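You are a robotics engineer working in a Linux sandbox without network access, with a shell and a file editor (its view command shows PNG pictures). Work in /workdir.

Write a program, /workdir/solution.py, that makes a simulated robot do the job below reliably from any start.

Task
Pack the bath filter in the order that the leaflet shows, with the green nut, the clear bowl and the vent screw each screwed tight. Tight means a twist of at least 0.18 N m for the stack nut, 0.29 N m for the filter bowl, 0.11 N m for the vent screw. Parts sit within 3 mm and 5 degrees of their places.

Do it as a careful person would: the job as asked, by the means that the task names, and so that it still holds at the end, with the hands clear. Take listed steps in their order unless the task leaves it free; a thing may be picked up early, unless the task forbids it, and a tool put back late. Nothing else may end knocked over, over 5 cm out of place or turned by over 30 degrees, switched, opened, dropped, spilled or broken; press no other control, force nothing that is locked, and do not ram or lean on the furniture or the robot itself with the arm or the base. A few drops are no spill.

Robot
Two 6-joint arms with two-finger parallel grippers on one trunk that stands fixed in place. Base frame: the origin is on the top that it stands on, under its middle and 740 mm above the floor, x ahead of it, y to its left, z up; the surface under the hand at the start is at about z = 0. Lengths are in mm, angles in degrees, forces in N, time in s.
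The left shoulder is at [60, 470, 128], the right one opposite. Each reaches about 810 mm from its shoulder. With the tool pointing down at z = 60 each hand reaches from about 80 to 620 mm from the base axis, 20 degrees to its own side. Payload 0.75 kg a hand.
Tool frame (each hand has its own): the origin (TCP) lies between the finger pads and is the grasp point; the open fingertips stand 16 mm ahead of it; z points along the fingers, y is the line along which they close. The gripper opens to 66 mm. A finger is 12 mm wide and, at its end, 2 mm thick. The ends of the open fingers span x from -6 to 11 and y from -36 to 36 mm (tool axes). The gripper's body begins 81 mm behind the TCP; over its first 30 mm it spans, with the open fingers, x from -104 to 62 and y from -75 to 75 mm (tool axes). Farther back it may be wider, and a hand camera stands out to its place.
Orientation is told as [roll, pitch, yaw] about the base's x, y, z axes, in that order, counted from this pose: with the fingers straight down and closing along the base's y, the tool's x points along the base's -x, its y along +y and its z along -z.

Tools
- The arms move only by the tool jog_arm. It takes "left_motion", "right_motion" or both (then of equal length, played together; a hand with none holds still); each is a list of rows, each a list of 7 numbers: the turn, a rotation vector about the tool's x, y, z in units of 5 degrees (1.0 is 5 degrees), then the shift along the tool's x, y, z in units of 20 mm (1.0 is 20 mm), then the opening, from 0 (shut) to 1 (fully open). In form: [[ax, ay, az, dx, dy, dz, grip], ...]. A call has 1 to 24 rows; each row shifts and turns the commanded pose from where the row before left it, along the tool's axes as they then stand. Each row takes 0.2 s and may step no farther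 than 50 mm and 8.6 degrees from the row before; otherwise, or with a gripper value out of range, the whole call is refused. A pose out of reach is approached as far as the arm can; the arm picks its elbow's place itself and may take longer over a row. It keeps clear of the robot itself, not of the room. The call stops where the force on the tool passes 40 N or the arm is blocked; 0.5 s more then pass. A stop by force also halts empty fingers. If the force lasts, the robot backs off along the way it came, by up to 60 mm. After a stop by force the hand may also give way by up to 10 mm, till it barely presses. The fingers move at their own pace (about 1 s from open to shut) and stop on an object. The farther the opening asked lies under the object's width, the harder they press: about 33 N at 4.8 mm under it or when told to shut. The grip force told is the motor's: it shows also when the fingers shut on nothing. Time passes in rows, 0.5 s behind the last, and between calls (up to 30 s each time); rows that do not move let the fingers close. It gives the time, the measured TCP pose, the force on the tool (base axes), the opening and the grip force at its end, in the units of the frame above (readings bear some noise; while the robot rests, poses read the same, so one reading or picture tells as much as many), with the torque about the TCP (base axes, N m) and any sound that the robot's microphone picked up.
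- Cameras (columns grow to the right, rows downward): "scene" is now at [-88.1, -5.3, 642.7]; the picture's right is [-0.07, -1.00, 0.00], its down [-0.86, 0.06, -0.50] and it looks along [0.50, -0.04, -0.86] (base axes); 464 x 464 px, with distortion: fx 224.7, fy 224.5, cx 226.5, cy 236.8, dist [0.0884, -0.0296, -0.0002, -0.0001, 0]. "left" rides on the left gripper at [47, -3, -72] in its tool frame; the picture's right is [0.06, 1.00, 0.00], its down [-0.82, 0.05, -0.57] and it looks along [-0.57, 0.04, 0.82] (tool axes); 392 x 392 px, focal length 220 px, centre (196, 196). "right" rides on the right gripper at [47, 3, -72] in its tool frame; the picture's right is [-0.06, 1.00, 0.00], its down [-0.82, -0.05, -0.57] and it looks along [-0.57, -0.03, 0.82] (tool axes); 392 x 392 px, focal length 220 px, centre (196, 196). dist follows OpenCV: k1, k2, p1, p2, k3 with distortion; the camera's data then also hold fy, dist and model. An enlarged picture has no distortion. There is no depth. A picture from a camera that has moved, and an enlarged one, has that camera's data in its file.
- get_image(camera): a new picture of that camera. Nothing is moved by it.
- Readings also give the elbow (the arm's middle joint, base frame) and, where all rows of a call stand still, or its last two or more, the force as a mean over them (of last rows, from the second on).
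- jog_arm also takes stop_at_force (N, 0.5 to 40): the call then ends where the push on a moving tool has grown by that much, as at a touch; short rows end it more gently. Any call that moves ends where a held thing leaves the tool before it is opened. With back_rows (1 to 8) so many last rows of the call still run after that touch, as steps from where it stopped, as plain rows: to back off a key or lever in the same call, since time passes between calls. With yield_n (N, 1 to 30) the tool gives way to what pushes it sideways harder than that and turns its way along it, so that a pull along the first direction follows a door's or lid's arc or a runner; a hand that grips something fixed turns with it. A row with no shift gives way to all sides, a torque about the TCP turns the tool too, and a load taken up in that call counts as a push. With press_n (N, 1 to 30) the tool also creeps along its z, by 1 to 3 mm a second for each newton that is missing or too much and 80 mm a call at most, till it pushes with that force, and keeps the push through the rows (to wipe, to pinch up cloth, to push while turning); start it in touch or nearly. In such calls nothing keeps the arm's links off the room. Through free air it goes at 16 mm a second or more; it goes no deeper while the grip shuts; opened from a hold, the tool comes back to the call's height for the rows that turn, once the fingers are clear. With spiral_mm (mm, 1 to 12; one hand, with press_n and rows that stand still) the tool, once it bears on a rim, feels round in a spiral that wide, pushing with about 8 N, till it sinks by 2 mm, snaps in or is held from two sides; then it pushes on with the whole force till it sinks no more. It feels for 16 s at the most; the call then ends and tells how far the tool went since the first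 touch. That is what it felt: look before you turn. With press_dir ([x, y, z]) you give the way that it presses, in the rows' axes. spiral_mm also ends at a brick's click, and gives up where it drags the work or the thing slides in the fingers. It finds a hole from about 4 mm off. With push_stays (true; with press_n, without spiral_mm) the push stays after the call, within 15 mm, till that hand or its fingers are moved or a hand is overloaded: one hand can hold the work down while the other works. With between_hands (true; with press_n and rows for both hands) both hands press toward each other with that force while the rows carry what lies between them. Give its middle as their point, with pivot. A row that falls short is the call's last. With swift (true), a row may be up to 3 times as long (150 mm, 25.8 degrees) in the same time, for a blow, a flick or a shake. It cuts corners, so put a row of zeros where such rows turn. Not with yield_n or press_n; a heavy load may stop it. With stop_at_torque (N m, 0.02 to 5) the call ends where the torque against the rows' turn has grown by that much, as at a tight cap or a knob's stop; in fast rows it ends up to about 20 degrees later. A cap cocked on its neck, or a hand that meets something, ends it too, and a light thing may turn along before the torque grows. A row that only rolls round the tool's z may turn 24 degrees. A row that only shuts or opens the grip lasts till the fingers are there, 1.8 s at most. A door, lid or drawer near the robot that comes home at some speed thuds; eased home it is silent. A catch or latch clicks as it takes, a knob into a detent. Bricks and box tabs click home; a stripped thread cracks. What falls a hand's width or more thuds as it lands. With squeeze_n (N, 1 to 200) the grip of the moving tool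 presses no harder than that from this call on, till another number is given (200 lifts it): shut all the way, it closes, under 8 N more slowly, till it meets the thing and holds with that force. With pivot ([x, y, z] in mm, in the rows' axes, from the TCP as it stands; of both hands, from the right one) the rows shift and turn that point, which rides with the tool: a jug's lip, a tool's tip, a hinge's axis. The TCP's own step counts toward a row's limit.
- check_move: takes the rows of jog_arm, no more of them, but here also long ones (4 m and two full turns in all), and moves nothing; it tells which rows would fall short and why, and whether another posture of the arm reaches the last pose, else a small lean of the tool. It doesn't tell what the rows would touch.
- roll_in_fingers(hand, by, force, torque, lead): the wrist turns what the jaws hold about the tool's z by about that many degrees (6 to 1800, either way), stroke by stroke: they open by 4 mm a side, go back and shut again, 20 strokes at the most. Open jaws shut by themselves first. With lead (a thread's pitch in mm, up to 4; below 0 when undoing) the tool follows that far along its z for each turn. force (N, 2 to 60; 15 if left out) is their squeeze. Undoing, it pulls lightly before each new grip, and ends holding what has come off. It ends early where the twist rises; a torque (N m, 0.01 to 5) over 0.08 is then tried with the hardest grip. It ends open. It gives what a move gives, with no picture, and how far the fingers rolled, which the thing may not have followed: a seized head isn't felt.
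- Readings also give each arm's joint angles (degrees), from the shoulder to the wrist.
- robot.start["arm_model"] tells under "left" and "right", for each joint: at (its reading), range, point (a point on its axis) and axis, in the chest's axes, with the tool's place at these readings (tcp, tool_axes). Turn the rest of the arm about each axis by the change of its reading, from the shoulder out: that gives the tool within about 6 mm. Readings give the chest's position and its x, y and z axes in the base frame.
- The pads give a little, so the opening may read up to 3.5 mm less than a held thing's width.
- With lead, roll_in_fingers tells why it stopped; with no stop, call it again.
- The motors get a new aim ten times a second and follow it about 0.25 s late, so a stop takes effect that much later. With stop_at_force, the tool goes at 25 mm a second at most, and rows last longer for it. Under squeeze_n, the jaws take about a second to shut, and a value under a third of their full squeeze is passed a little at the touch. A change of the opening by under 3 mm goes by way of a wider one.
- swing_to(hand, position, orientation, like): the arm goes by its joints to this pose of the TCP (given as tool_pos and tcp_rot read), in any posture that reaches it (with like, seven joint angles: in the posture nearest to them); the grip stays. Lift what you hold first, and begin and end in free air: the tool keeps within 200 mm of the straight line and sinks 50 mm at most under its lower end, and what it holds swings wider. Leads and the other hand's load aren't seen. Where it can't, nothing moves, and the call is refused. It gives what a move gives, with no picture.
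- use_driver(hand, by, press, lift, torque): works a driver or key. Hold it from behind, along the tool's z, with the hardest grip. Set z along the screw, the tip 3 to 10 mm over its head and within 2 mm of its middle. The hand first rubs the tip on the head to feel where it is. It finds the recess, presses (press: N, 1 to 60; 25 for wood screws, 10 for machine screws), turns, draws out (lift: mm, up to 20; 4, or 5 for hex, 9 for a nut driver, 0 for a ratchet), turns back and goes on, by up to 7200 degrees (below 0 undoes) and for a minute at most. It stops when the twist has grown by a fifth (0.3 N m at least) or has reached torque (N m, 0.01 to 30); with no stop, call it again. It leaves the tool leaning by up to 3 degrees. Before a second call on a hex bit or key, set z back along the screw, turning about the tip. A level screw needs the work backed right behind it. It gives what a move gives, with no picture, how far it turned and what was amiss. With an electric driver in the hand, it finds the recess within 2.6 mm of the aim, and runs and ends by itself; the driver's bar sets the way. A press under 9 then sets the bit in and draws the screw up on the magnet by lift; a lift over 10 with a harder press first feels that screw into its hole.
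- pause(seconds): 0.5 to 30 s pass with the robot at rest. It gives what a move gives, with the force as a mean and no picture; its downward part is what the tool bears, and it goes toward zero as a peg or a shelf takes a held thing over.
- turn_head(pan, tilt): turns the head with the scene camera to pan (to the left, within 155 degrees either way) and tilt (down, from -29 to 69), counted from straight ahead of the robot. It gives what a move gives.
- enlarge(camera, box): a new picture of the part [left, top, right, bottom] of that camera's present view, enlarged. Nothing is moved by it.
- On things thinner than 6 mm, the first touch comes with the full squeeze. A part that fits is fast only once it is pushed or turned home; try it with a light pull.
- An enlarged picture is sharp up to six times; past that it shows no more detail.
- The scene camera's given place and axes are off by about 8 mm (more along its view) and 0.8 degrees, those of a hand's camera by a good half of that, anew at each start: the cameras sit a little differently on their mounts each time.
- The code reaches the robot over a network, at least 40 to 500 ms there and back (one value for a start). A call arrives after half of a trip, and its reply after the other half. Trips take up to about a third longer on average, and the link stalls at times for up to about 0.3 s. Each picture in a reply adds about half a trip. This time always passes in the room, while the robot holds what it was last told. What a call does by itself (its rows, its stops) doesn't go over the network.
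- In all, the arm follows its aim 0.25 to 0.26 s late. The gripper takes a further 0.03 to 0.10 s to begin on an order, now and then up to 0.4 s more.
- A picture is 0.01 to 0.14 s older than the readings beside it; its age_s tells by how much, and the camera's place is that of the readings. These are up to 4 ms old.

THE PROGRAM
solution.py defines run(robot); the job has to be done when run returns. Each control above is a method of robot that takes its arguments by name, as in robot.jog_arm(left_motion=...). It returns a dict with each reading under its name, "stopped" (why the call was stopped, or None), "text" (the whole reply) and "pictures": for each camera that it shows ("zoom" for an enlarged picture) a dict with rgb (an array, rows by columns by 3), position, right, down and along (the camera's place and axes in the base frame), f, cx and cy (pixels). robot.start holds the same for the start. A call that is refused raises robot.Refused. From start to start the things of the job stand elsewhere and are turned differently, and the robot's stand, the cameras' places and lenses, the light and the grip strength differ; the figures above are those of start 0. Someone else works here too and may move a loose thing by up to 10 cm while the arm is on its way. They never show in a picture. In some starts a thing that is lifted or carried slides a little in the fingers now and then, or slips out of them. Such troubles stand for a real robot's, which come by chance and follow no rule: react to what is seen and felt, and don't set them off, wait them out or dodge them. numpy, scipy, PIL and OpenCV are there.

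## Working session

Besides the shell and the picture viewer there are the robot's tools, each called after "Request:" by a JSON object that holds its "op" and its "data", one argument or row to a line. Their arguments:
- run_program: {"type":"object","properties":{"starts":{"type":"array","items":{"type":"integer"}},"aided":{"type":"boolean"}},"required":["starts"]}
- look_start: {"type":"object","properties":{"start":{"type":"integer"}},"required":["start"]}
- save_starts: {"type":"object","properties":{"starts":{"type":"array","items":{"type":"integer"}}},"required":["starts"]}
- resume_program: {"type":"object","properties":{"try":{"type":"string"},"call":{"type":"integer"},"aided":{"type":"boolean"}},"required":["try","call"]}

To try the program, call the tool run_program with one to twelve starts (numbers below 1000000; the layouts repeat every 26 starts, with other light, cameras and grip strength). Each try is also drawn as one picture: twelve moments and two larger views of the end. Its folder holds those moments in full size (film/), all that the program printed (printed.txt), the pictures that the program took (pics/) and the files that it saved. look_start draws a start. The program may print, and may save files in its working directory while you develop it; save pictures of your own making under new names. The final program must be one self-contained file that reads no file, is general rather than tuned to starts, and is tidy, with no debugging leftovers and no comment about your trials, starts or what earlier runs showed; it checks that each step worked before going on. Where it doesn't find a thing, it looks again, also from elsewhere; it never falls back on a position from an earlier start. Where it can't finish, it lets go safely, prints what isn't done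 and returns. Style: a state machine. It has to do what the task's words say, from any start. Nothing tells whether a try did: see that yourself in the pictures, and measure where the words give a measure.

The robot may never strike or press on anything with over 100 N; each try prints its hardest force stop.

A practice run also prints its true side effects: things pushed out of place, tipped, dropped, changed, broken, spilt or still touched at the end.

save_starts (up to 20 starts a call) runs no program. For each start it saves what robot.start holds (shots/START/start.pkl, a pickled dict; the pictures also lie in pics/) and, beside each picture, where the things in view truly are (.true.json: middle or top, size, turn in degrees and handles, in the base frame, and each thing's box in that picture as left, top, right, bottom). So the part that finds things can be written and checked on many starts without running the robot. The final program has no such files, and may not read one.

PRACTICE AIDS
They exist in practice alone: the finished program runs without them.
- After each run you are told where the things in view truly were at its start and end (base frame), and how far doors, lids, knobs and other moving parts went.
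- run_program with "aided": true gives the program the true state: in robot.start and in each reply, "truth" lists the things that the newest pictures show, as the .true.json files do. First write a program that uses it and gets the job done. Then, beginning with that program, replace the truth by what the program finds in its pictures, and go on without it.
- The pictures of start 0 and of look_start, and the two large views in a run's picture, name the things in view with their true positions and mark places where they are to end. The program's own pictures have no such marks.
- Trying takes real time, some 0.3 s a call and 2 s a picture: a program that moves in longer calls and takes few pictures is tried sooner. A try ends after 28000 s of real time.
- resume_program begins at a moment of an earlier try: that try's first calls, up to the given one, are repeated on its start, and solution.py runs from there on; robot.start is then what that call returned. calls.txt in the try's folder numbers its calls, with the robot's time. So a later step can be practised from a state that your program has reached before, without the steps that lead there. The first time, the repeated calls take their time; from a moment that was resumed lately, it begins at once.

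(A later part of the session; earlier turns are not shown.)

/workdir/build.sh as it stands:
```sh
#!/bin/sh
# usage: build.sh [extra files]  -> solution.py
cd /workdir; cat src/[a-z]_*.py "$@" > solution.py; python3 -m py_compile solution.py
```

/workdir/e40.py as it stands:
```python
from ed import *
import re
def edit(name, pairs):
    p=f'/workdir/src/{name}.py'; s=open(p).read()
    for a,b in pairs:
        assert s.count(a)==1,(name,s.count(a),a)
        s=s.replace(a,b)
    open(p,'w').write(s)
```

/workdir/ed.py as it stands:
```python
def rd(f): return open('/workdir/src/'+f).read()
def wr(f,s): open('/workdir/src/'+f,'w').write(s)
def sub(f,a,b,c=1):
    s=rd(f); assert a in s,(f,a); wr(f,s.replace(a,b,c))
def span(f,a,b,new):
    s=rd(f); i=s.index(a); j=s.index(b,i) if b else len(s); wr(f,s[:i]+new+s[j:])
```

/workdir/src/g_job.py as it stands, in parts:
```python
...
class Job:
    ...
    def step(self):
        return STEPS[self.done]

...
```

View /workdir/v/a.png

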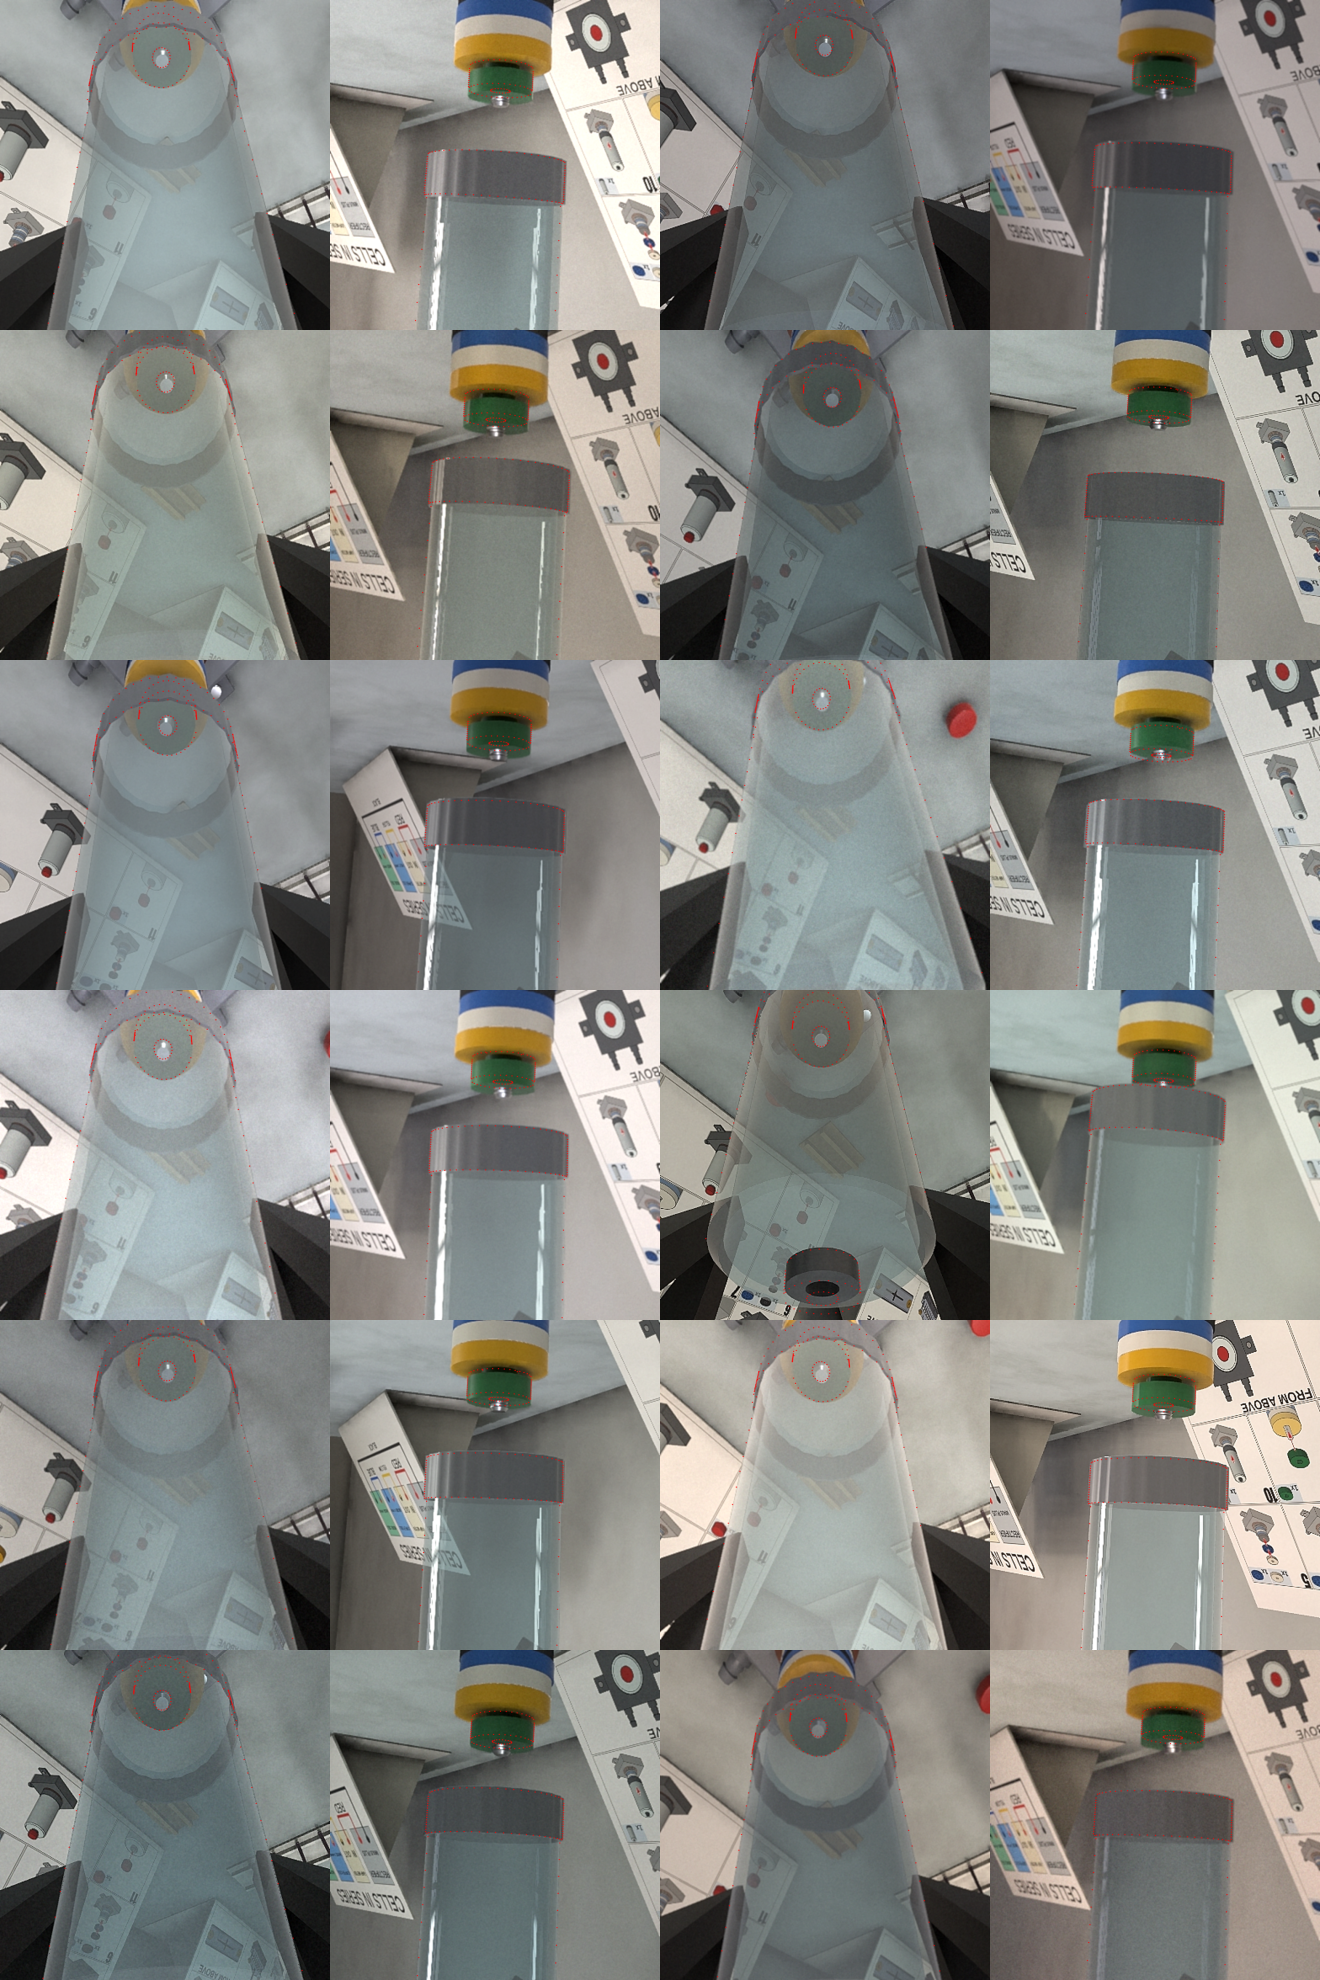

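```bash
cd /workdir && python3 - <<'EOF'
from e40 import edit
edit('g_job',[('''        if fit and fit.support > 0.45:
            self.hold.correct''','''        if fit and fit.support > (0.3 if self.step.kind == "filter bowl" else 0.45):
            self.hold.correct''')])
EOF
./build.sh devrun.py
```

```text
(no output)
```

Request:
{"op": "run_program", "data": {
  "starts": [4,12,17,18,19,20,21,23,24,25]
}}

```text
start 4: the program ran to its end; ended at 1333 s after 744 calls; force stops 0; side effects: none; picture: runs/041_start4/film.png
truly, at the start (base frame, mm): seal ring middle [425.0, 150.0, 14.0], turned -90.0 degrees; grid disc middle [191.0, 218.0, 4.0], turned 0.0 degrees; felt pad middle [444.0, -256.0, 4.0], turned 136.0 degrees; grid disc middle [260.0, 88.0, 4.0], turned -2.0 degrees; carbon pad middle [383.0, -176.0, 4.0], turned 106.0 degrees; grid disc middle [436.0, 4.0, 4.0], turned -77.0 degrees; felt pad middle [327.0, -346.0, 4.0], turned -2.0 degrees; grid disc middle [176.0, 143.0, 4.0], turned -16.0 degrees; carbon pad middle [73.0, -197.0, 4.0], turned 95.0 degrees; grid disc middle [380.0, 226.0, 4.0], turned -137.0 degrees; felt pad middle [171.0, -154.0, 4.0], turned -130.0 degrees; press disc middle [427.0, -72.0, 4.0], turned 93.0 degrees; stack nut middle [237.0, -126.0, 7.0], turned 103.0 degrees; filter bowl middle [279.0, -199.0, 65.0], turned 90.0 degrees; vent screw middle [332.0, 150.0, 11.0], turned 14.0 degrees; trial strip middle [249.0, 342.0, 14.0], turned -93.0 degrees
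truly, at the end (base frame, mm): seal ring middle [315.0, 0.0, 32.0], turned -74.0 degrees; grid disc middle [315.0, 0.0, 112.0], turned -8.0 degrees; carbon pad middle [315.0, -1.0, 104.0], turned 39.0 degrees; felt pad middle [314.0, 0.0, 120.0], turned 25.0 degrees; grid disc middle [315.0, 0.0, 96.0], turned -164.0 degrees; press disc middle [315.0, -1.0, 128.0], turned 107.0 degrees; stack nut middle [315.0, 0.0, 139.0], turned -82.0 degrees; filter bowl middle [315.0, 0.0, 99.0], turned 81.0 degrees; vent screw middle [315.0, 0.0, 168.0], turned -167.0 degrees; trial rack middle [305.0, 580.0, 70.0], turned -90.0 degrees; rectifier middle [235.0, -635.0, 59.0], turned -90.0 degrees; thumb nut middle [185.0, 430.0, 7.0], turned -90.0 degrees; trial strip middle [283.0, 345.0, 14.0], turned -89.0 degrees; trial strip middle [317.0, 347.0, 14.0], turned -95.0 degrees; rack hanger middle [185.0, 580.0, 66.0], turned -88.0 degrees; trial strip middle [249.0, 342.0, 14.0], turned -93.0 degrees
The filter is packed, and its nut, bowl and vent screw are tight.
ended at step 15 peak MB 252 cpu 37

start 12: the program ran to its end; ended at 1562 s after 765 calls; force stops 0; side effects: none; picture: runs/041_start12/film.png
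truly, at the start (base frame, mm): seal ring middle [425.0, 150.0, 14.0], turned -90.0 degrees; grid disc middle [124.0, 134.0, 4.0], turned 100.0 degrees; felt pad middle [119.0, -73.0, 4.0], turned -147.0 degrees; grid disc middle [325.0, 182.0, 4.0], turned 78.0 degrees; carbon pad middle [283.0, -327.0, 4.0], turned 139.0 degrees; grid disc middle [223.0, 211.0, 4.0], turned 141.0 degrees; felt pad middle [157.0, -241.0, 4.0], turned -164.0 degrees; grid disc middle [231.0, 142.0, 4.0], turned -94.0 degrees; carbon pad middle [202.0, 59.0, 4.0], turned 49.0 degrees; grid disc middle [423.0, 21.0, 4.0], turned 140.0 degrees; felt pad middle [303.0, -120.0, 4.0], turned -48.0 degrees; press disc middle [376.0, -89.0, 4.0], turned -83.0 degrees; stack nut middle [336.0, 118.0, 7.0], turned -60.0 degrees; filter bowl middle [396.0, -177.0, 65.0], turned 103.0 degrees; vent screw middle [113.0, -136.0, 11.0], turned 140.0 degrees; trial strip middle [317.0, 347.0, 14.0], turned -95.0 degrees
truly, at the end (base frame, mm): seal ring middle [314.0, -1.0, 32.0], turned -72.0 degrees; grid disc middle [316.0, 0.0, 48.0], turned 87.0 degrees; felt pad middle [315.0, 0.0, 88.0], turned -168.0 degrees; grid disc middle [315.0, 0.0, 80.0], turned 51.0 degrees; carbon pad middle [315.0, -1.0, 104.0], turned 148.0 degrees; grid disc middle [315.0, 0.0, 96.0], turned 118.0 degrees; felt pad middle [315.0, 0.0, 120.0], turned 171.0 degrees; grid disc middle [315.0, 0.0, 64.0], turned -101.0 degrees; carbon pad middle [315.0, -1.0, 72.0], turned 38.0 degrees; grid disc middle [315.0, -1.0, 112.0], turned 130.0 degrees; felt pad middle [315.0, 0.0, 56.0], turned -43.0 degrees; press disc middle [314.0, 0.0, 128.0], turned -61.0 degrees; stack nut middle [315.0, 0.0, 139.0], turned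 101.0 degrees; filter bowl middle [315.0, 0.0, 99.0], turned 104.0 degrees; vent screw middle [315.0, 0.0, 168.0], turned 20.0 degrees; trial rack middle [305.0, 580.0, 70.0], turned -90.0 degrees
The filter is packed, and its nut, bowl and vent screw are tight.
ended at step 15 peak MB 252 cpu 40

start 17: the program ran to its end; ended at 1574 s after 926 calls; force stops 1, the hardest at 47 N; side effects: none; picture: runs/041_start17/film.png
truly, at the start (base frame, mm): seal ring middle [475.0, 100.0, 14.0], turned -90.0 degrees; grid disc middle [308.0, 60.0, 4.0], turned 58.0 degrees; felt pad middle [116.0, -197.0, 4.0], turned 31.0 degrees; grid disc middle [549.0, 213.0, 4.0], turned -136.0 degrees; carbon pad middle [132.0, -277.0, 4.0], turned -165.0 degrees; grid disc middle [169.0, 162.0, 4.0], turned 161.0 degrees; felt pad middle [285.0, -178.0, 4.0], turned -149.0 degrees; grid disc middle [382.0, 151.0, 4.0], turned 155.0 degrees; carbon pad middle [426.0, -358.0, 4.0], turned -98.0 degrees; grid disc middle [380.0, 62.0, 4.0], turned 84.0 degrees; felt pad middle [118.0, -47.0, 4.0], turned 141.0 degrees; press disc middle [467.0, -133.0, 4.0], turned -82.0 degrees; stack nut middle [182.0, -104.0, 7.0], turned -26.0 degrees; filter bowl middle [475.0, 18.0, 65.0], turned 174.0 degrees; vent screw middle [375.0, 91.0, 10.0], turned -86.0 degrees; trial strip middle [299.0, 292.0, 14.0], turned -93.0 degrees
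truly, at the end (base frame, mm): seal ring middle [365.0, -51.0, 32.0], turned -68.0 degrees; felt pad middle [365.0, -50.0, 120.0], turned -155.0 degrees; grid disc middle [365.0, -50.0, 112.0], turned 100.0 degrees; press disc middle [365.0, -50.0, 128.0], turned -62.0 degrees; stack nut middle [365.0, -50.0, 139.0], turned 144.0 degrees; filter bowl middle [365.0, -50.0, 99.0], turned 115.0 degrees; vent screw middle [378.0, 94.0, 10.0], turned -71.0 degrees; trial rack middle [355.0, 530.0, 70.0], turned -90.0 degrees; rack hanger middle [235.0, 530.0, 66.0], turned -88.0 degrees; thumb nut middle [235.0, 380.0, 7.0], turned -90.0 degrees; rectifier middle [285.0, -685.0, 59.0], turned -90.0 degrees; trial strip middle [265.0, 292.0, 14.0], turned -93.0 degrees; trial strip middle [299.0, 292.0, 14.0], turned -93.0 degrees; trial strip middle [333.0, 295.0, 14.0], turned -89.0 degrees; trial strip middle [367.0, 297.0, 14.0], turned -95.0 degrees; trial strip middle [401.0, 297.0, 14.0], turned -95.0 degrees
Not done: vent screw
ended at step 14 peak MB 256 cpu 50

start 18: the program ran to its end; ended at 1476 s after 835 calls; force stops 0; side effects: none; picture: runs/041_start18/film.png
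truly, at the start (base frame, mm): seal ring middle [475.0, 100.0, 14.0], turned -90.0 degrees; grid disc middle [157.0, -34.0, 4.0], turned 151.0 degrees; felt pad middle [422.0, -371.0, 4.0], turned 105.0 degrees; grid disc middle [200.0, 81.0, 4.0], turned 70.0 degrees; carbon pad middle [382.0, -253.0, 4.0], turned -32.0 degrees; grid disc middle [364.0, 123.0, 4.0], turned 19.0 degrees; felt pad middle [466.0, -97.0, 4.0], turned 51.0 degrees; grid disc middle [254.0, -159.0, 4.0], turned -107.0 degrees; carbon pad middle [254.0, -231.0, 4.0], turned -21.0 degrees; grid disc middle [159.0, -136.0, 4.0], turned 148.0 degrees; felt pad middle [291.0, -368.0, 4.0], turned 97.0 degrees; press disc middle [455.0, -233.0, 4.0], turned -161.0 degrees; stack nut middle [446.0, 14.0, 7.0], turned -170.0 degrees; filter bowl middle [288.0, -38.0, 65.0], turned -59.0 degrees; vent screw middle [372.0, -175.0, 11.0], turned 151.0 degrees; trial strip middle [265.0, 292.0, 14.0], turned -93.0 degrees
truly, at the end (base frame, mm): seal ring middle [365.0, -49.0, 32.0], turned -69.0 degrees; grid disc middle [365.0, -51.0, 48.0], turned 120.0 degrees; felt pad middle [365.0, -50.0, 88.0], turned 143.0 degrees; grid disc middle [365.0, -50.0, 80.0], turned 47.0 degrees; carbon pad middle [365.0, -50.0, 72.0], turned -15.0 degrees; grid disc middle [365.0, -49.0, 112.0], turned 6.0 degrees; felt pad middle [365.0, -49.0, 120.0], turned 31.0 degrees; grid disc middle [365.0, -50.0, 64.0], turned -93.0 degrees; carbon pad middle [365.0, -51.0, 104.0], turned -66.0 degrees; grid disc middle [365.0, -50.0, 96.0], turned 169.0 degrees; felt pad middle [365.0, -51.0, 56.0], turned 125.0 degrees; press disc middle [365.0, -50.0, 127.0], turned -149.0 degrees; stack nut middle [365.0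, -50.0, 138.0], turned -30.0 degrees; filter bowl middle [365.0, -50.0, 99.0], turned -73.0 degrees; vent screw middle [365.0, -50.0, 168.0], turned 64.0 degrees; trial rack middle [355.0, 530.0, 70.0], turned -90.0 degrees
The filter is packed, and its nut, bowl and vent screw are tight.
ended at step 15 peak MB 253 cpu 56

start 19: the program ran to its end; ended at 1444 s after 743 calls; force stops 0; side effects: none; picture: runs/041_start19/film.png
truly, at the start (base frame, mm): seal ring middle [475.0, 0.0, 14.0], turned -90.0 degrees; grid disc middle [182.0, -110.0, 4.0], turned -171.0 degrees; felt pad middle [346.0, -272.0, 4.0], turned -2.0 degrees; grid disc middle [458.0, -106.0, 4.0], turned 0.0 degrees; carbon pad middle [96.0, -185.0, 4.0], turned -81.0 degrees; grid disc middle [393.0, 106.0, 4.0], turned -71.0 degrees; felt pad middle [344.0, -459.0, 4.0], turned 159.0 degrees; grid disc middle [112.0, 36.0, 4.0], turned -84.0 degrees; carbon pad middle [193.0, -185.0, 4.0], turned 45.0 degrees; grid disc middle [349.0, -22.0, 4.0], turned -129.0 degrees; felt pad middle [429.0, -306.0, 4.0], turned 19.0 degrees; press disc middle [280.0, -312.0, 4.0], turned -26.0 degrees; stack nut middle [200.0, 20.0, 7.0], turned 158.0 degrees; filter bowl middle [469.0, -218.0, 65.0], turned -109.0 degrees; vent screw middle [253.0, -128.0, 11.0], turned -89.0 degrees; trial rack middle [355.0, 430.0, 70.0], turned -90.0 degrees
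truly, at the end (base frame, mm): seal ring middle [365.0, -151.0, 32.0], turned -122.0 degrees; grid disc middle [365.0, -150.0, 48.0], turned 157.0 degrees; felt pad middle [364.0, -150.0, 88.0], turned 0.0 degrees; grid disc middle [365.0, -150.0, 112.0], turned -36.0 degrees; carbon pad middle [364.0, -150.0, 72.0], turned -136.0 degrees; grid disc middle [365.0, -150.0, 80.0], turned -84.0 degrees; felt pad middle [365.0, -150.0, 120.0], turned -178.0 degrees; grid disc middle [365.0, -150.0, 96.0], turned -132.0 degrees; carbon pad middle [365.0, -150.0, 104.0], turned 67.0 degrees; grid disc middle [365.0, -150.0, 64.0], turned -142.0 degrees; felt pad middle [365.0, -150.0, 56.0], turned 41.0 degrees; press disc middle [365.0, -150.0, 128.0], turned -34.0 degrees; stack nut middle [365.0, -150.0, 138.0], turned -78.0 degrees; filter bowl middle [365.0, -150.0, 99.0], turned -113.0 degrees; vent screw middle [365.0, -150.0, 168.0], turned 149.0 degrees; trial rack middle [355.0, 430.0, 70.0], turned -90.0 degrees
The filter is packed, and its nut, bowl and vent screw are tight.
ended at step 15 peak MB 248 cpu 37

start 20: the program ran to its end; ended at 1511 s after 811 calls; force stops 0; side effects: none; picture: runs/041_start20/film.png
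truly, at the start (base frame, mm): seal ring middle [475.0, 50.0, 14.0], turned -90.0 degrees; grid disc middle [160.0, 22.0, 4.0], turned 86.0 degrees; felt pad middle [203.0, -107.0, 4.0], turned -179.0 degrees; grid disc middle [382.0, 136.0, 4.0], turned 166.0 degrees; carbon pad middle [292.0, -97.0, 4.0], turned 11.0 degrees; grid disc middle [325.0, -207.0, 4.0], turned -29.0 degrees; felt pad middle [167.0, -189.0, 4.0], turned 27.0 degrees; grid disc middle [260.0, 181.0, 4.0], turned -158.0 degrees; carbon pad middle [481.0, -92.0, 4.0], turned -55.0 degrees; grid disc middle [337.0, 13.0, 4.0], turned -94.0 degrees; felt pad middle [404.0, 36.0, 4.0], turned -72.0 degrees; press disc middle [276.0, -346.0, 4.0], turned 43.0 degrees; stack nut middle [307.0, 93.0, 7.0], turned -93.0 degrees; filter bowl middle [479.0, -312.0, 65.0], turned -26.0 degrees; vent screw middle [260.0, 73.0, 11.0], turned -142.0 degrees; trial strip middle [265.0, 242.0, 14.0], turned -93.0 degrees
truly, at the end (base frame, mm): seal ring middle [364.0, -100.0, 32.0], turned -119.0 degrees; grid disc middle [365.0, -100.0, 48.0], turned 59.0 degrees; felt pad middle [365.0, -100.0, 120.0], turned 122.0 degrees; grid disc middle [365.0, -100.0, 96.0], turned 88.0 degrees; carbon pad middle [365.0, -100.0, 104.0], turned 43.0 degrees; grid disc middle [365.0, -100.0, 80.0], turned -32.0 degrees; felt pad middle [365.0, -100.0, 56.0], turned -13.0 degrees; grid disc middle [364.0, -100.0, 112.0], turned 167.0 degrees; carbon pad middle [365.0, -100.0, 72.0], turned -34.0 degrees; grid disc middle [365.0, -100.0, 64.0], turned -111.0 degrees; felt pad middle [365.0, -100.0, 88.0], turned -106.0 degrees; press disc middle [365.0, -101.0, 128.0], turned 82.0 degrees; stack nut middle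 [365.0, -100.0, 138.0], turned 90.0 degrees; filter bowl middle [365.0, -100.0, 99.0], turned -3.0 degrees; vent screw middle [365.0, -100.0, 168.0], turned 118.0 degrees; trial rack middle [355.0, 480.0, 70.0], turned -90.0 degrees
The filter is packed, and its nut, bowl and vent screw are tight.
ended at step 15 peak MB 251 cpu 40

start 21: the program ran to its end; ended at 1584 s after 726 calls; force stops 0; side effects: none; picture: runs/041_start21/film.png
truly, at the start (base frame, mm): seal ring middle [475.0, 0.0, 14.0], turned -90.0 degrees; grid disc middle [289.0, 31.0, 4.0], turned -157.0 degrees; felt pad middle [482.0, -358.0, 4.0], turned -171.0 degrees; grid disc middle [215.0, -104.0, 4.0], turned 61.0 degrees; carbon pad middle [227.0, -419.0, 4.0], turned -55.0 degrees; grid disc middle [183.0, 14.0, 4.0], turned 42.0 degrees; felt pad middle [308.0, -267.0, 4.0], turned -120.0 degrees; grid disc middle [133.0, -198.0, 4.0], turned -177.0 degrees; carbon pad middle [327.0, -44.0, 4.0], turned -41.0 degrees; grid disc middle [237.0, -299.0, 4.0], turned 174.0 degrees; felt pad middle [442.0, -433.0, 4.0], turned -167.0 degrees; press disc middle [398.0, -309.0, 4.0], turned 94.0 degrees; stack nut middle [457.0, -99.0, 7.0], turned -147.0 degrees; filter bowl middle [472.0, -211.0, 65.0], turned 178.0 degrees; vent screw middle [489.0, -292.0, 11.0], turned 16.0 degrees; trial rack middle [355.0, 430.0, 70.0], turned -90.0 degrees
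truly, at the end (base frame, mm): seal ring middle [365.0, -150.0, 32.0], turned -121.0 degrees; grid disc middle [365.0, -149.0, 64.0], turned -176.0 degrees; felt pad middle [365.0, -150.0, 88.0], turned -140.0 degrees; grid disc middle [366.0, -150.0, 48.0], turned 39.0 degrees; carbon pad middle [365.0, -150.0, 104.0], turned 56.0 degrees; grid disc middle [365.0, -150.0, 80.0], turned 25.0 degrees; felt pad middle [365.0, -150.0, 56.0], turned -112.0 degrees; grid disc middle [365.0, -149.0, 112.0], turned 159.0 degrees; carbon pad middle [365.0, -149.0, 72.0], turned -75.0 degrees; grid disc middle [365.0, -150.0, 96.0], turned 162.0 degrees; felt pad middle [366.0, -150.0, 120.0], turned -125.0 degrees; press disc middle [365.0, -151.0, 128.0], turned 114.0 degrees; stack nut middle [365.0, -150.0, 139.0], turned -3.0 degrees; filter bowl middle [365.0, -150.0, 99.0], turned 180.0 degrees; vent screw middle [365.0, -150.0, 168.0], turned 159.0 degrees; trial rack middle [355.0, 430.0, 70.0], turned -90.0 degrees
The filter is packed, and its nut, bowl and vent screw are tight.
ended at step 15 peak MB 249 cpu 37

start 23: the program ran to its end; ended at 1390 s after 768 calls; force stops 0; side effects: none; picture: runs/041_start23/film.png
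truly, at the start (base frame, mm): seal ring middle [475.0, 150.0, 14.0], turned -90.0 degrees; grid disc middle [172.0, 116.0, 4.0], turned -118.0 degrees; felt pad middle [270.0, 15.0, 4.0], turned -56.0 degrees; grid disc middle [244.0, 226.0, 4.0], turned -167.0 degrees; carbon pad middle [448.0, -163.0, 4.0], turned -171.0 degrees; grid disc middle [476.0, 255.0, 4.0], turned 50.0 degrees; felt pad middle [273.0, -102.0, 4.0], turned -79.0 degrees; grid disc middle [254.0, 154.0, 4.0], turned 143.0 degrees; carbon pad middle [213.0, -242.0, 4.0], turned 48.0 degrees; grid disc middle [340.0, 119.0, 4.0], turned -105.0 degrees; felt pad middle [138.0, -44.0, 4.0], turned 133.0 degrees; press disc middle [88.0, -190.0, 4.0], turned -77.0 degrees; stack nut middle [293.0, -162.0, 7.0], turned 132.0 degrees; filter bowl middle [459.0, -52.0, 65.0], turned 94.0 degrees; vent screw middle [398.0, 224.0, 11.0], turned -173.0 degrees; trial strip middle [299.0, 342.0, 14.0], turned -93.0 degrees
truly, at the end (base frame, mm): seal ring middle [364.0, 0.0, 32.0], turned -69.0 degrees; grid disc middle [365.0, 0.0, 96.0], turned -177.0 degrees; grid disc middle [365.0, 0.0, 112.0], turned 11.0 degrees; felt pad middle [365.0, 0.0, 120.0], turned -82.0 degrees; grid disc middle [365.0, 0.0, 80.0], turned 126.0 degrees; carbon pad middle [365.0, -1.0, 104.0], turned 36.0 degrees; felt pad middle [365.0, 0.0, 88.0], turned 111.0 degrees; press disc middle [365.0, 0.0, 128.0], turned -34.0 degrees; stack nut middle [365.0, 0.0, 138.0], turned 146.0 degrees; filter bowl middle [365.0, 0.0, 99.0], turned 81.0 degrees; vent screw middle [365.0, 0.0, 168.0], turned -19.0 degrees; rectifier middle [285.0, -635.0, 59.0], turned -90.0 degrees; trial rack middle [355.0, 580.0, 70.0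], turned -90.0 degrees; thumb nut middle [235.0, 430.0, 7.0], turned -90.0 degrees; rack hanger middle [235.0, 580.0, 66.0], turned -88.0 degrees; trial strip middle [299.0, 342.0, 14.0], turned -93.0 degrees
The filter is packed, and its nut, bowl and vent screw are tight.
ended at step 15 peak MB 250 cpu 37

start 24: the program ran to its end; ended at 1489 s after 764 calls; force stops 0; side effects: none; picture: runs/041_start24/film.png
truly, at the start (base frame, mm): seal ring middle [475.0, 100.0, 14.0], turned -90.0 degrees; grid disc middle [236.0, 199.0, 4.0], turned 180.0 degrees; felt pad middle [295.0, -245.0, 4.0], turned -73.0 degrees; grid disc middle [149.0, -96.0, 4.0], turned -34.0 degrees; carbon pad middle [326.0, 112.0, 4.0], turned -46.0 degrees; grid disc middle [470.0, -55.0, 4.0], turned -164.0 degrees; felt pad middle [487.0, 19.0, 4.0], turned 99.0 degrees; grid disc middle [398.0, 81.0, 4.0], turned 18.0 degrees; carbon pad middle [142.0, -244.0, 4.0], turned 1.0 degrees; grid disc middle [150.0, 153.0, 4.0], turned -57.0 degrees; felt pad middle [479.0, -218.0, 4.0], turned 37.0 degrees; press disc middle [449.0, -146.0, 4.0], turned 83.0 degrees; stack nut middle [267.0, -4.0, 7.0], turned -25.0 degrees; filter bowl middle [494.0, -335.0, 65.0], turned 63.0 degrees; vent screw middle [243.0, 57.0, 11.0], turned 168.0 degrees; trial strip middle [299.0, 292.0, 14.0], turned -93.0 degrees
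truly, at the end (base frame, mm): seal ring middle [364.0, -51.0, 32.0], turned -77.0 degrees; grid disc middle [365.0, -50.0, 96.0], turned 157.0 degrees; felt pad middle [365.0, -50.0, 120.0], turned -83.0 degrees; grid disc middle [365.0, -50.0, 64.0], turned -59.0 degrees; carbon pad middle [365.0, -50.0, 72.0], turned -57.0 degrees; grid disc middle [365.0, -50.0, 112.0], turned 165.0 degrees; felt pad middle [364.0, -50.0, 56.0], turned 107.0 degrees; grid disc middle [365.0, -49.0, 48.0], turned 14.0 degrees; carbon pad middle [365.0, -49.0, 104.0], turned -45.0 degrees; grid disc middle [365.0, -50.0, 80.0], turned -84.0 degrees; felt pad middle [365.0, -50.0, 88.0], turned 74.0 degrees; press disc middle [365.0, -50.0, 128.0], turned 97.0 degrees; stack nut middle [365.0, -50.0, 138.0], turned 144.0 degrees; filter bowl middle [365.0, -50.0, 99.0], turned 78.0 degrees; vent screw middle [365.0, -50.0, 168.0], turned 51.0 degrees; trial rack middle [355.0, 530.0, 70.0], turned -90.0 degrees
The filter is packed, and its nut, bowl and vent screw are tight.
ended at step 15 peak MB 250 cpu 37

start 25: the program ran to its end; ended at 1322 s after 774 calls; force stops 0; side effects: none; picture: runs/041_start25/film.png
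truly, at the start (base frame, mm): seal ring middle [475.0, 100.0, 14.0], turned -90.0 degrees; grid disc middle [210.0, 184.0, 4.0], turned -108.0 degrees; felt pad middle [247.0, 23.0, 4.0], turned 3.0 degrees; grid disc middle [235.0, 103.0, 4.0], turned -158.0 degrees; carbon pad middle [263.0, -250.0, 4.0], turned 163.0 degrees; grid disc middle [505.0, 186.0, 4.0], turned -1.0 degrees; felt pad middle [370.0, -198.0, 4.0], turned -12.0 degrees; grid disc middle [109.0, -158.0, 4.0], turned 7.0 degrees; carbon pad middle [452.0, -139.0, 4.0], turned -25.0 degrees; grid disc middle [136.0, 34.0, 4.0], turned -19.0 degrees; felt pad middle [292.0, -65.0, 4.0], turned -139.0 degrees; press disc middle [281.0, -416.0, 4.0], turned 170.0 degrees; stack nut middle [387.0, 162.0, 7.0], turned 72.0 degrees; filter bowl middle [390.0, -341.0, 65.0], turned -140.0 degrees; vent screw middle [165.0, -86.0, 11.0], turned -171.0 degrees; trial strip middle [299.0, 292.0, 14.0], turned -93.0 degrees
truly, at the end (base frame, mm): seal ring middle [365.0, -50.0, 32.0], turned -74.0 degrees; grid disc middle [365.0, -50.0, 112.0], turned -115.0 degrees; felt pad middle [365.0, -50.0, 56.0], turned -14.0 degrees; grid disc middle [365.0, -49.0, 48.0], turned -178.0 degrees; carbon pad middle [365.0, -49.0, 104.0], turned 164.0 degrees; grid disc middle [366.0, -50.0, 96.0], turned -34.0 degrees; felt pad middle [366.0, -50.0, 88.0], turned -1.0 degrees; grid disc middle [365.0, -50.0, 80.0], turned -17.0 degrees; carbon pad middle [366.0, -50.0, 72.0], turned -12.0 degrees; grid disc middle [365.0, -50.0, 64.0], turned -47.0 degrees; felt pad middle [365.0, -50.0, 120.0], turned -171.0 degrees; press disc middle [365.0, -50.0, 127.0], turned 169.0 degrees; stack nut middle [365.0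, -50.0, 138.0], turned 153.0 degrees; filter bowl middle [365.0, -50.0, 99.0], turned -116.0 degrees; vent screw middle [365.0, -50.0, 168.0], turned 68.0 degrees; trial rack middle [355.0, 530.0, 70.0], turned -90.0 degrees
The filter is packed, and its nut, bowl and vent screw are tight.
ended at step 15 peak MB 249 cpu 37
```

```bash
cd /workdir; python3 dig.py 041 | cut -c1-700; awk '$3=="=="{st=$5} st==14' runs/041_start17/log.txt | cut -c1-200 | head -50; grep misfit runs/041_start17/log.txt | cut -c1-700
```

```text
041_start4 align4@188 align6@258 align10@380
    tw {12: '0.38', 13: '0.63', 14: '0.25 0.26 0.23 0.28'} placed {0: (-0.62, 0.54), 12: (2.01, 0.6), 13: (-0.61, 0.45), 14: (-0.5, 0.39)}
041_start12 align2@135 set_aside11@406
    tw {12: '0.66', 13: '0.73', 14: '0.40'} placed {0: (-0.56, 0.55), 12: (-0.46, 0.64), 13: (-0.26, 0.4), 14: (-0.87, 0.65)}
041_start17 align1@106 STOP[lower4@225:F] align10@420 set_aside13@606 held13@628=['0.33', '0.48', '3.84', '0.32', '0.58', '0.47'] search14@716 search14@725 search14@774 search14@825 search14@875 search14@925 give_up14@925
    tw {12: '0.53', 13: '0.09 0.08 0.76'} placed {0: (-0.19, 0.55), 12: (-0.3, 0.56), 13: (-0.33, 0.38)}
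041_start18 survey0@50 set_aside0@105 search7@346 set_aside12@518 held13@669=['-1.24', '0.97', '1.81', '0.66', '0.58', '0.44']
    tw {12: '0.51', 13: '0.76', 14: '0.22 0.27'} placed {0: (-0.63, 0.43), 12: (-0.42, 0.37), 13: (0.46, 0.51), 14: (-0.25, 0.59)}
041_start19 set_aside9@328
    tw {12: '0.38', 13: '0.46 0.58', 14: '0.23 0.26 0.29'} placed {0: (-0.53, 0.58), 12: (-0.45, 0.73), 13: (0.25, 0.54), 14: (-0.18, 0.55)}
041_start20 search2@138 set_aside7@307 set_aside9@376 set_aside12@485 align13@635 held13@640=['0.2', '0.4', '-0.06', '0.36', '0.59', '0.45']
    tw {12: '0.42', 13: '0.07 0.66', 14: '0.25 0.24 0.27'} placed {0: (0.33, 0.52), 12: (-0.52, 0.62), 13: (-0.43, 0.4), 14: (-0.64, 0.57)}
041_start21 ODD[grasp8@302] ODD[grasp8@304] ODD[grasp8@306]
    tw {12: '0.39', 13: '0.62', 14: '0.23 0.21 0.23 0.19 0.33'} placed {0: (-0.14, 0.58), 12: (-0.15, 0.82), 13: (-0.17, 0.47), 14: (-0.44, 0.62)}
041_start23 search7@281 align14@674 held14@678=['-0.47', '0.04', '-0.49', '8.87', '0.68', '0.40']
    tw {12: '0.49', 13: '0.14 0.16 0.15 0.13 0.72', 14: '0.42'} placed {0: (0.04, 0.59), 12: (2.33, 0.58), 13: (1.76, 0.55), 14: (-1.95, 0.6)}
041_start24 held10@368=['1.17', '-0.23', '-1.55', '1.84', '0.72', '0.45']
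    tw {12: '0.56', 13: '0.70', 14: '0.40'} placed {0: (-0.36, 0.48), 12: (-0.32, 0.52), 13: (-0.13, 0.33), 14: (0.68, 0.49)}
041_start25 align4@201 set_aside12@429 inspect12@569 held14@683=['0.54', '1.22', '2.33', '3.43', '0.49', '0.44']
    tw {12: '0.56', 13: '0.60', 14: '0.37'} placed {0: (-0.4, 0.41), 12: (2.32, 0.56), 13: (0.01, 0.42), 14: (-0.39, 0.57)}
 712 1160.4 == choose 14
 712 1160.4 choose vent screw right [373.79  90.84  14.  ] 8.00 60.77 24.00 True
 712 1160.4 == approach 14
 716    0.0 look ([  9.2   10.43 -12.74], 1.00, 0.38) () [v80]
 716    0.0 == search 14
 725    0.0 search () [v81]
 725    0.0 == choose 14
 725    0.0 == search 14
 771 1263.5 search ((vent, [379.  95.])) [v82]
 771 1263.5 == choose 14
 771 1263.5 choose vent screw right [379.05  94.57  14.  ] 8.00 60.53 24.00 True
 771 1263.5 == approach 14
 774    0.0 look ([  3.06   6.01 -12.09], 1.00, 0.32) () [v83]
 774    0.0 == search 14
 822 1363.6 search ((vent, [379.  95.])) [v84]
 822 1363.6 == choose 14
 822 1363.6 choose vent screw right [378.8   94.61  14.  ] 8.00 60.55 24.00 True
 822 1363.6 == approach 14
 825    0.0 look ([  3.26   5.21 -11.97], 1.00, 0.25) () [v85]
 825    0.0 == search 14
 872 1462.0 search ((vent, [379.  94.])) [v86]
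 872 1462.0 == choose 14
 872 1462.0 choose vent screw right [379.    94.34  14.  ] 8.00 60.52 24.00 True
 872 1462.0 == approach 14
 875    0.0 look ([  3.25   5.91 -11.94], 1.00, 0.29) () [v87]
 875    0.0 == search 14
 922 1560.5 search ((vent, [379.  95.])) [v88]
 922 1560.5 == choose 14
 922 1560.5 choose vent screw right [378.79  94.5   14.  ] 8.00 60.55 24.00 True
 922 1560.5 == approach 14
 925    0.0 look ([  3.91   6.44 -13.16], 1.00, 0.36) () [v89]
 925    0.0 == search 14
 925    0.0 == give_up 14
  50   93.3 misfit 0.39 head [365.47 -51.14   0.  ] 0.71 ((seal, [476.  98.]), (grid, [308.  59.]), (grid, [170. 161.]), (grid, [381.  60.]), (grid, [383. 149.]), (grid, [550. 211.]), (felt, [ 285. -179.]), (felt, [119. -48.]), (felt, [ 116. -197.]), (carb, [ 132. -277.]), (carb, [ 426. -359.]), (pres, [ 467. -134.]), (stac, [ 182. -104.]), (vent, [374.  91.]), (filt, [476.  16.]))
```

```bash
cd /workdir && ls && wc -l src/*.py && cat vv.py && ls runs | tail -30
```

```text
__pycache__
an1.py
an2.py
an3.py
an36.py
an36b.py
an36c.py
an4.py
an5.py
an6.py
an7.py
build.sh
chk.py
dev.py
devrun.py
dig.py
e1.py
e2.py
e3.py
e40.py
e41.py
e42.py
ed.py
exp2.py
exp3.py
exp4.py
exp5.py
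kin.py
lib.py
mont.py
montage.py
ov.py
pics
runs
shots
solution.py
src
src_v1
src_v2
src_v3
src_v4
start0
t1.py
t10.py
t11.py
t12.py
t13.py
t14.py
t15.py
t16.py
t17.py
t18.py
t2.py
t3.py
t4.py
t5.py
t6.py
t7.py
t8.py
t9.py
t_cal.py
t_fing.py
t_fing2.py
t_head.py
t_model.py
tm.py
v
vv.py
x1.py
x2.py
x3.py
xw.py
  131 src/a_geometry.py
  605 src/b_vision.py
  192 src/c_calib.py
  173 src/d_world.py
  150 src/e_arm.py
  214 src/f_plan.py
  604 src/g_job.py
   13 src/h_run.py
 2082 total
import sys,cv2,numpy as np
# usage: vv.py cols size run:k,k,k ...
cols,size=int(sys.argv[1]),int(sys.argv[2]);ims=[]
for a in sys.argv[3:]:
    r,ks=a.split(':');r=r if '_' in r else r
    for k in ks.split(','):
        im=cv2.imread(f'/workdir/runs/{r}/v{int(k):03d}.jpg');ims.append(cv2.resize(im,(size,size),interpolation=cv2.INTER_AREA))
out=np.zeros((size*-(-len(ims)//cols),size*cols,3),np.uint8)
for k,i in enumerate(ims): out[k//cols*size:k//cols*size+size,k%cols*size:k%cols*size+size]=i
cv2.imwrite('/workdir/v/a.png',out)
037_start11
037_start14
037_start2
037_start22
037_start3
037_start8
038_start1
039_start22
040_start1
040_start10
040_start12
040_start13
040_start15
040_start16
040_start17
040_start18
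040_start4
040_start6
040_start7
040_start9
041_start12
041_start17
041_start18
041_start19
041_start20
041_start21
041_start23
041_start24
041_start25
041_start4
```

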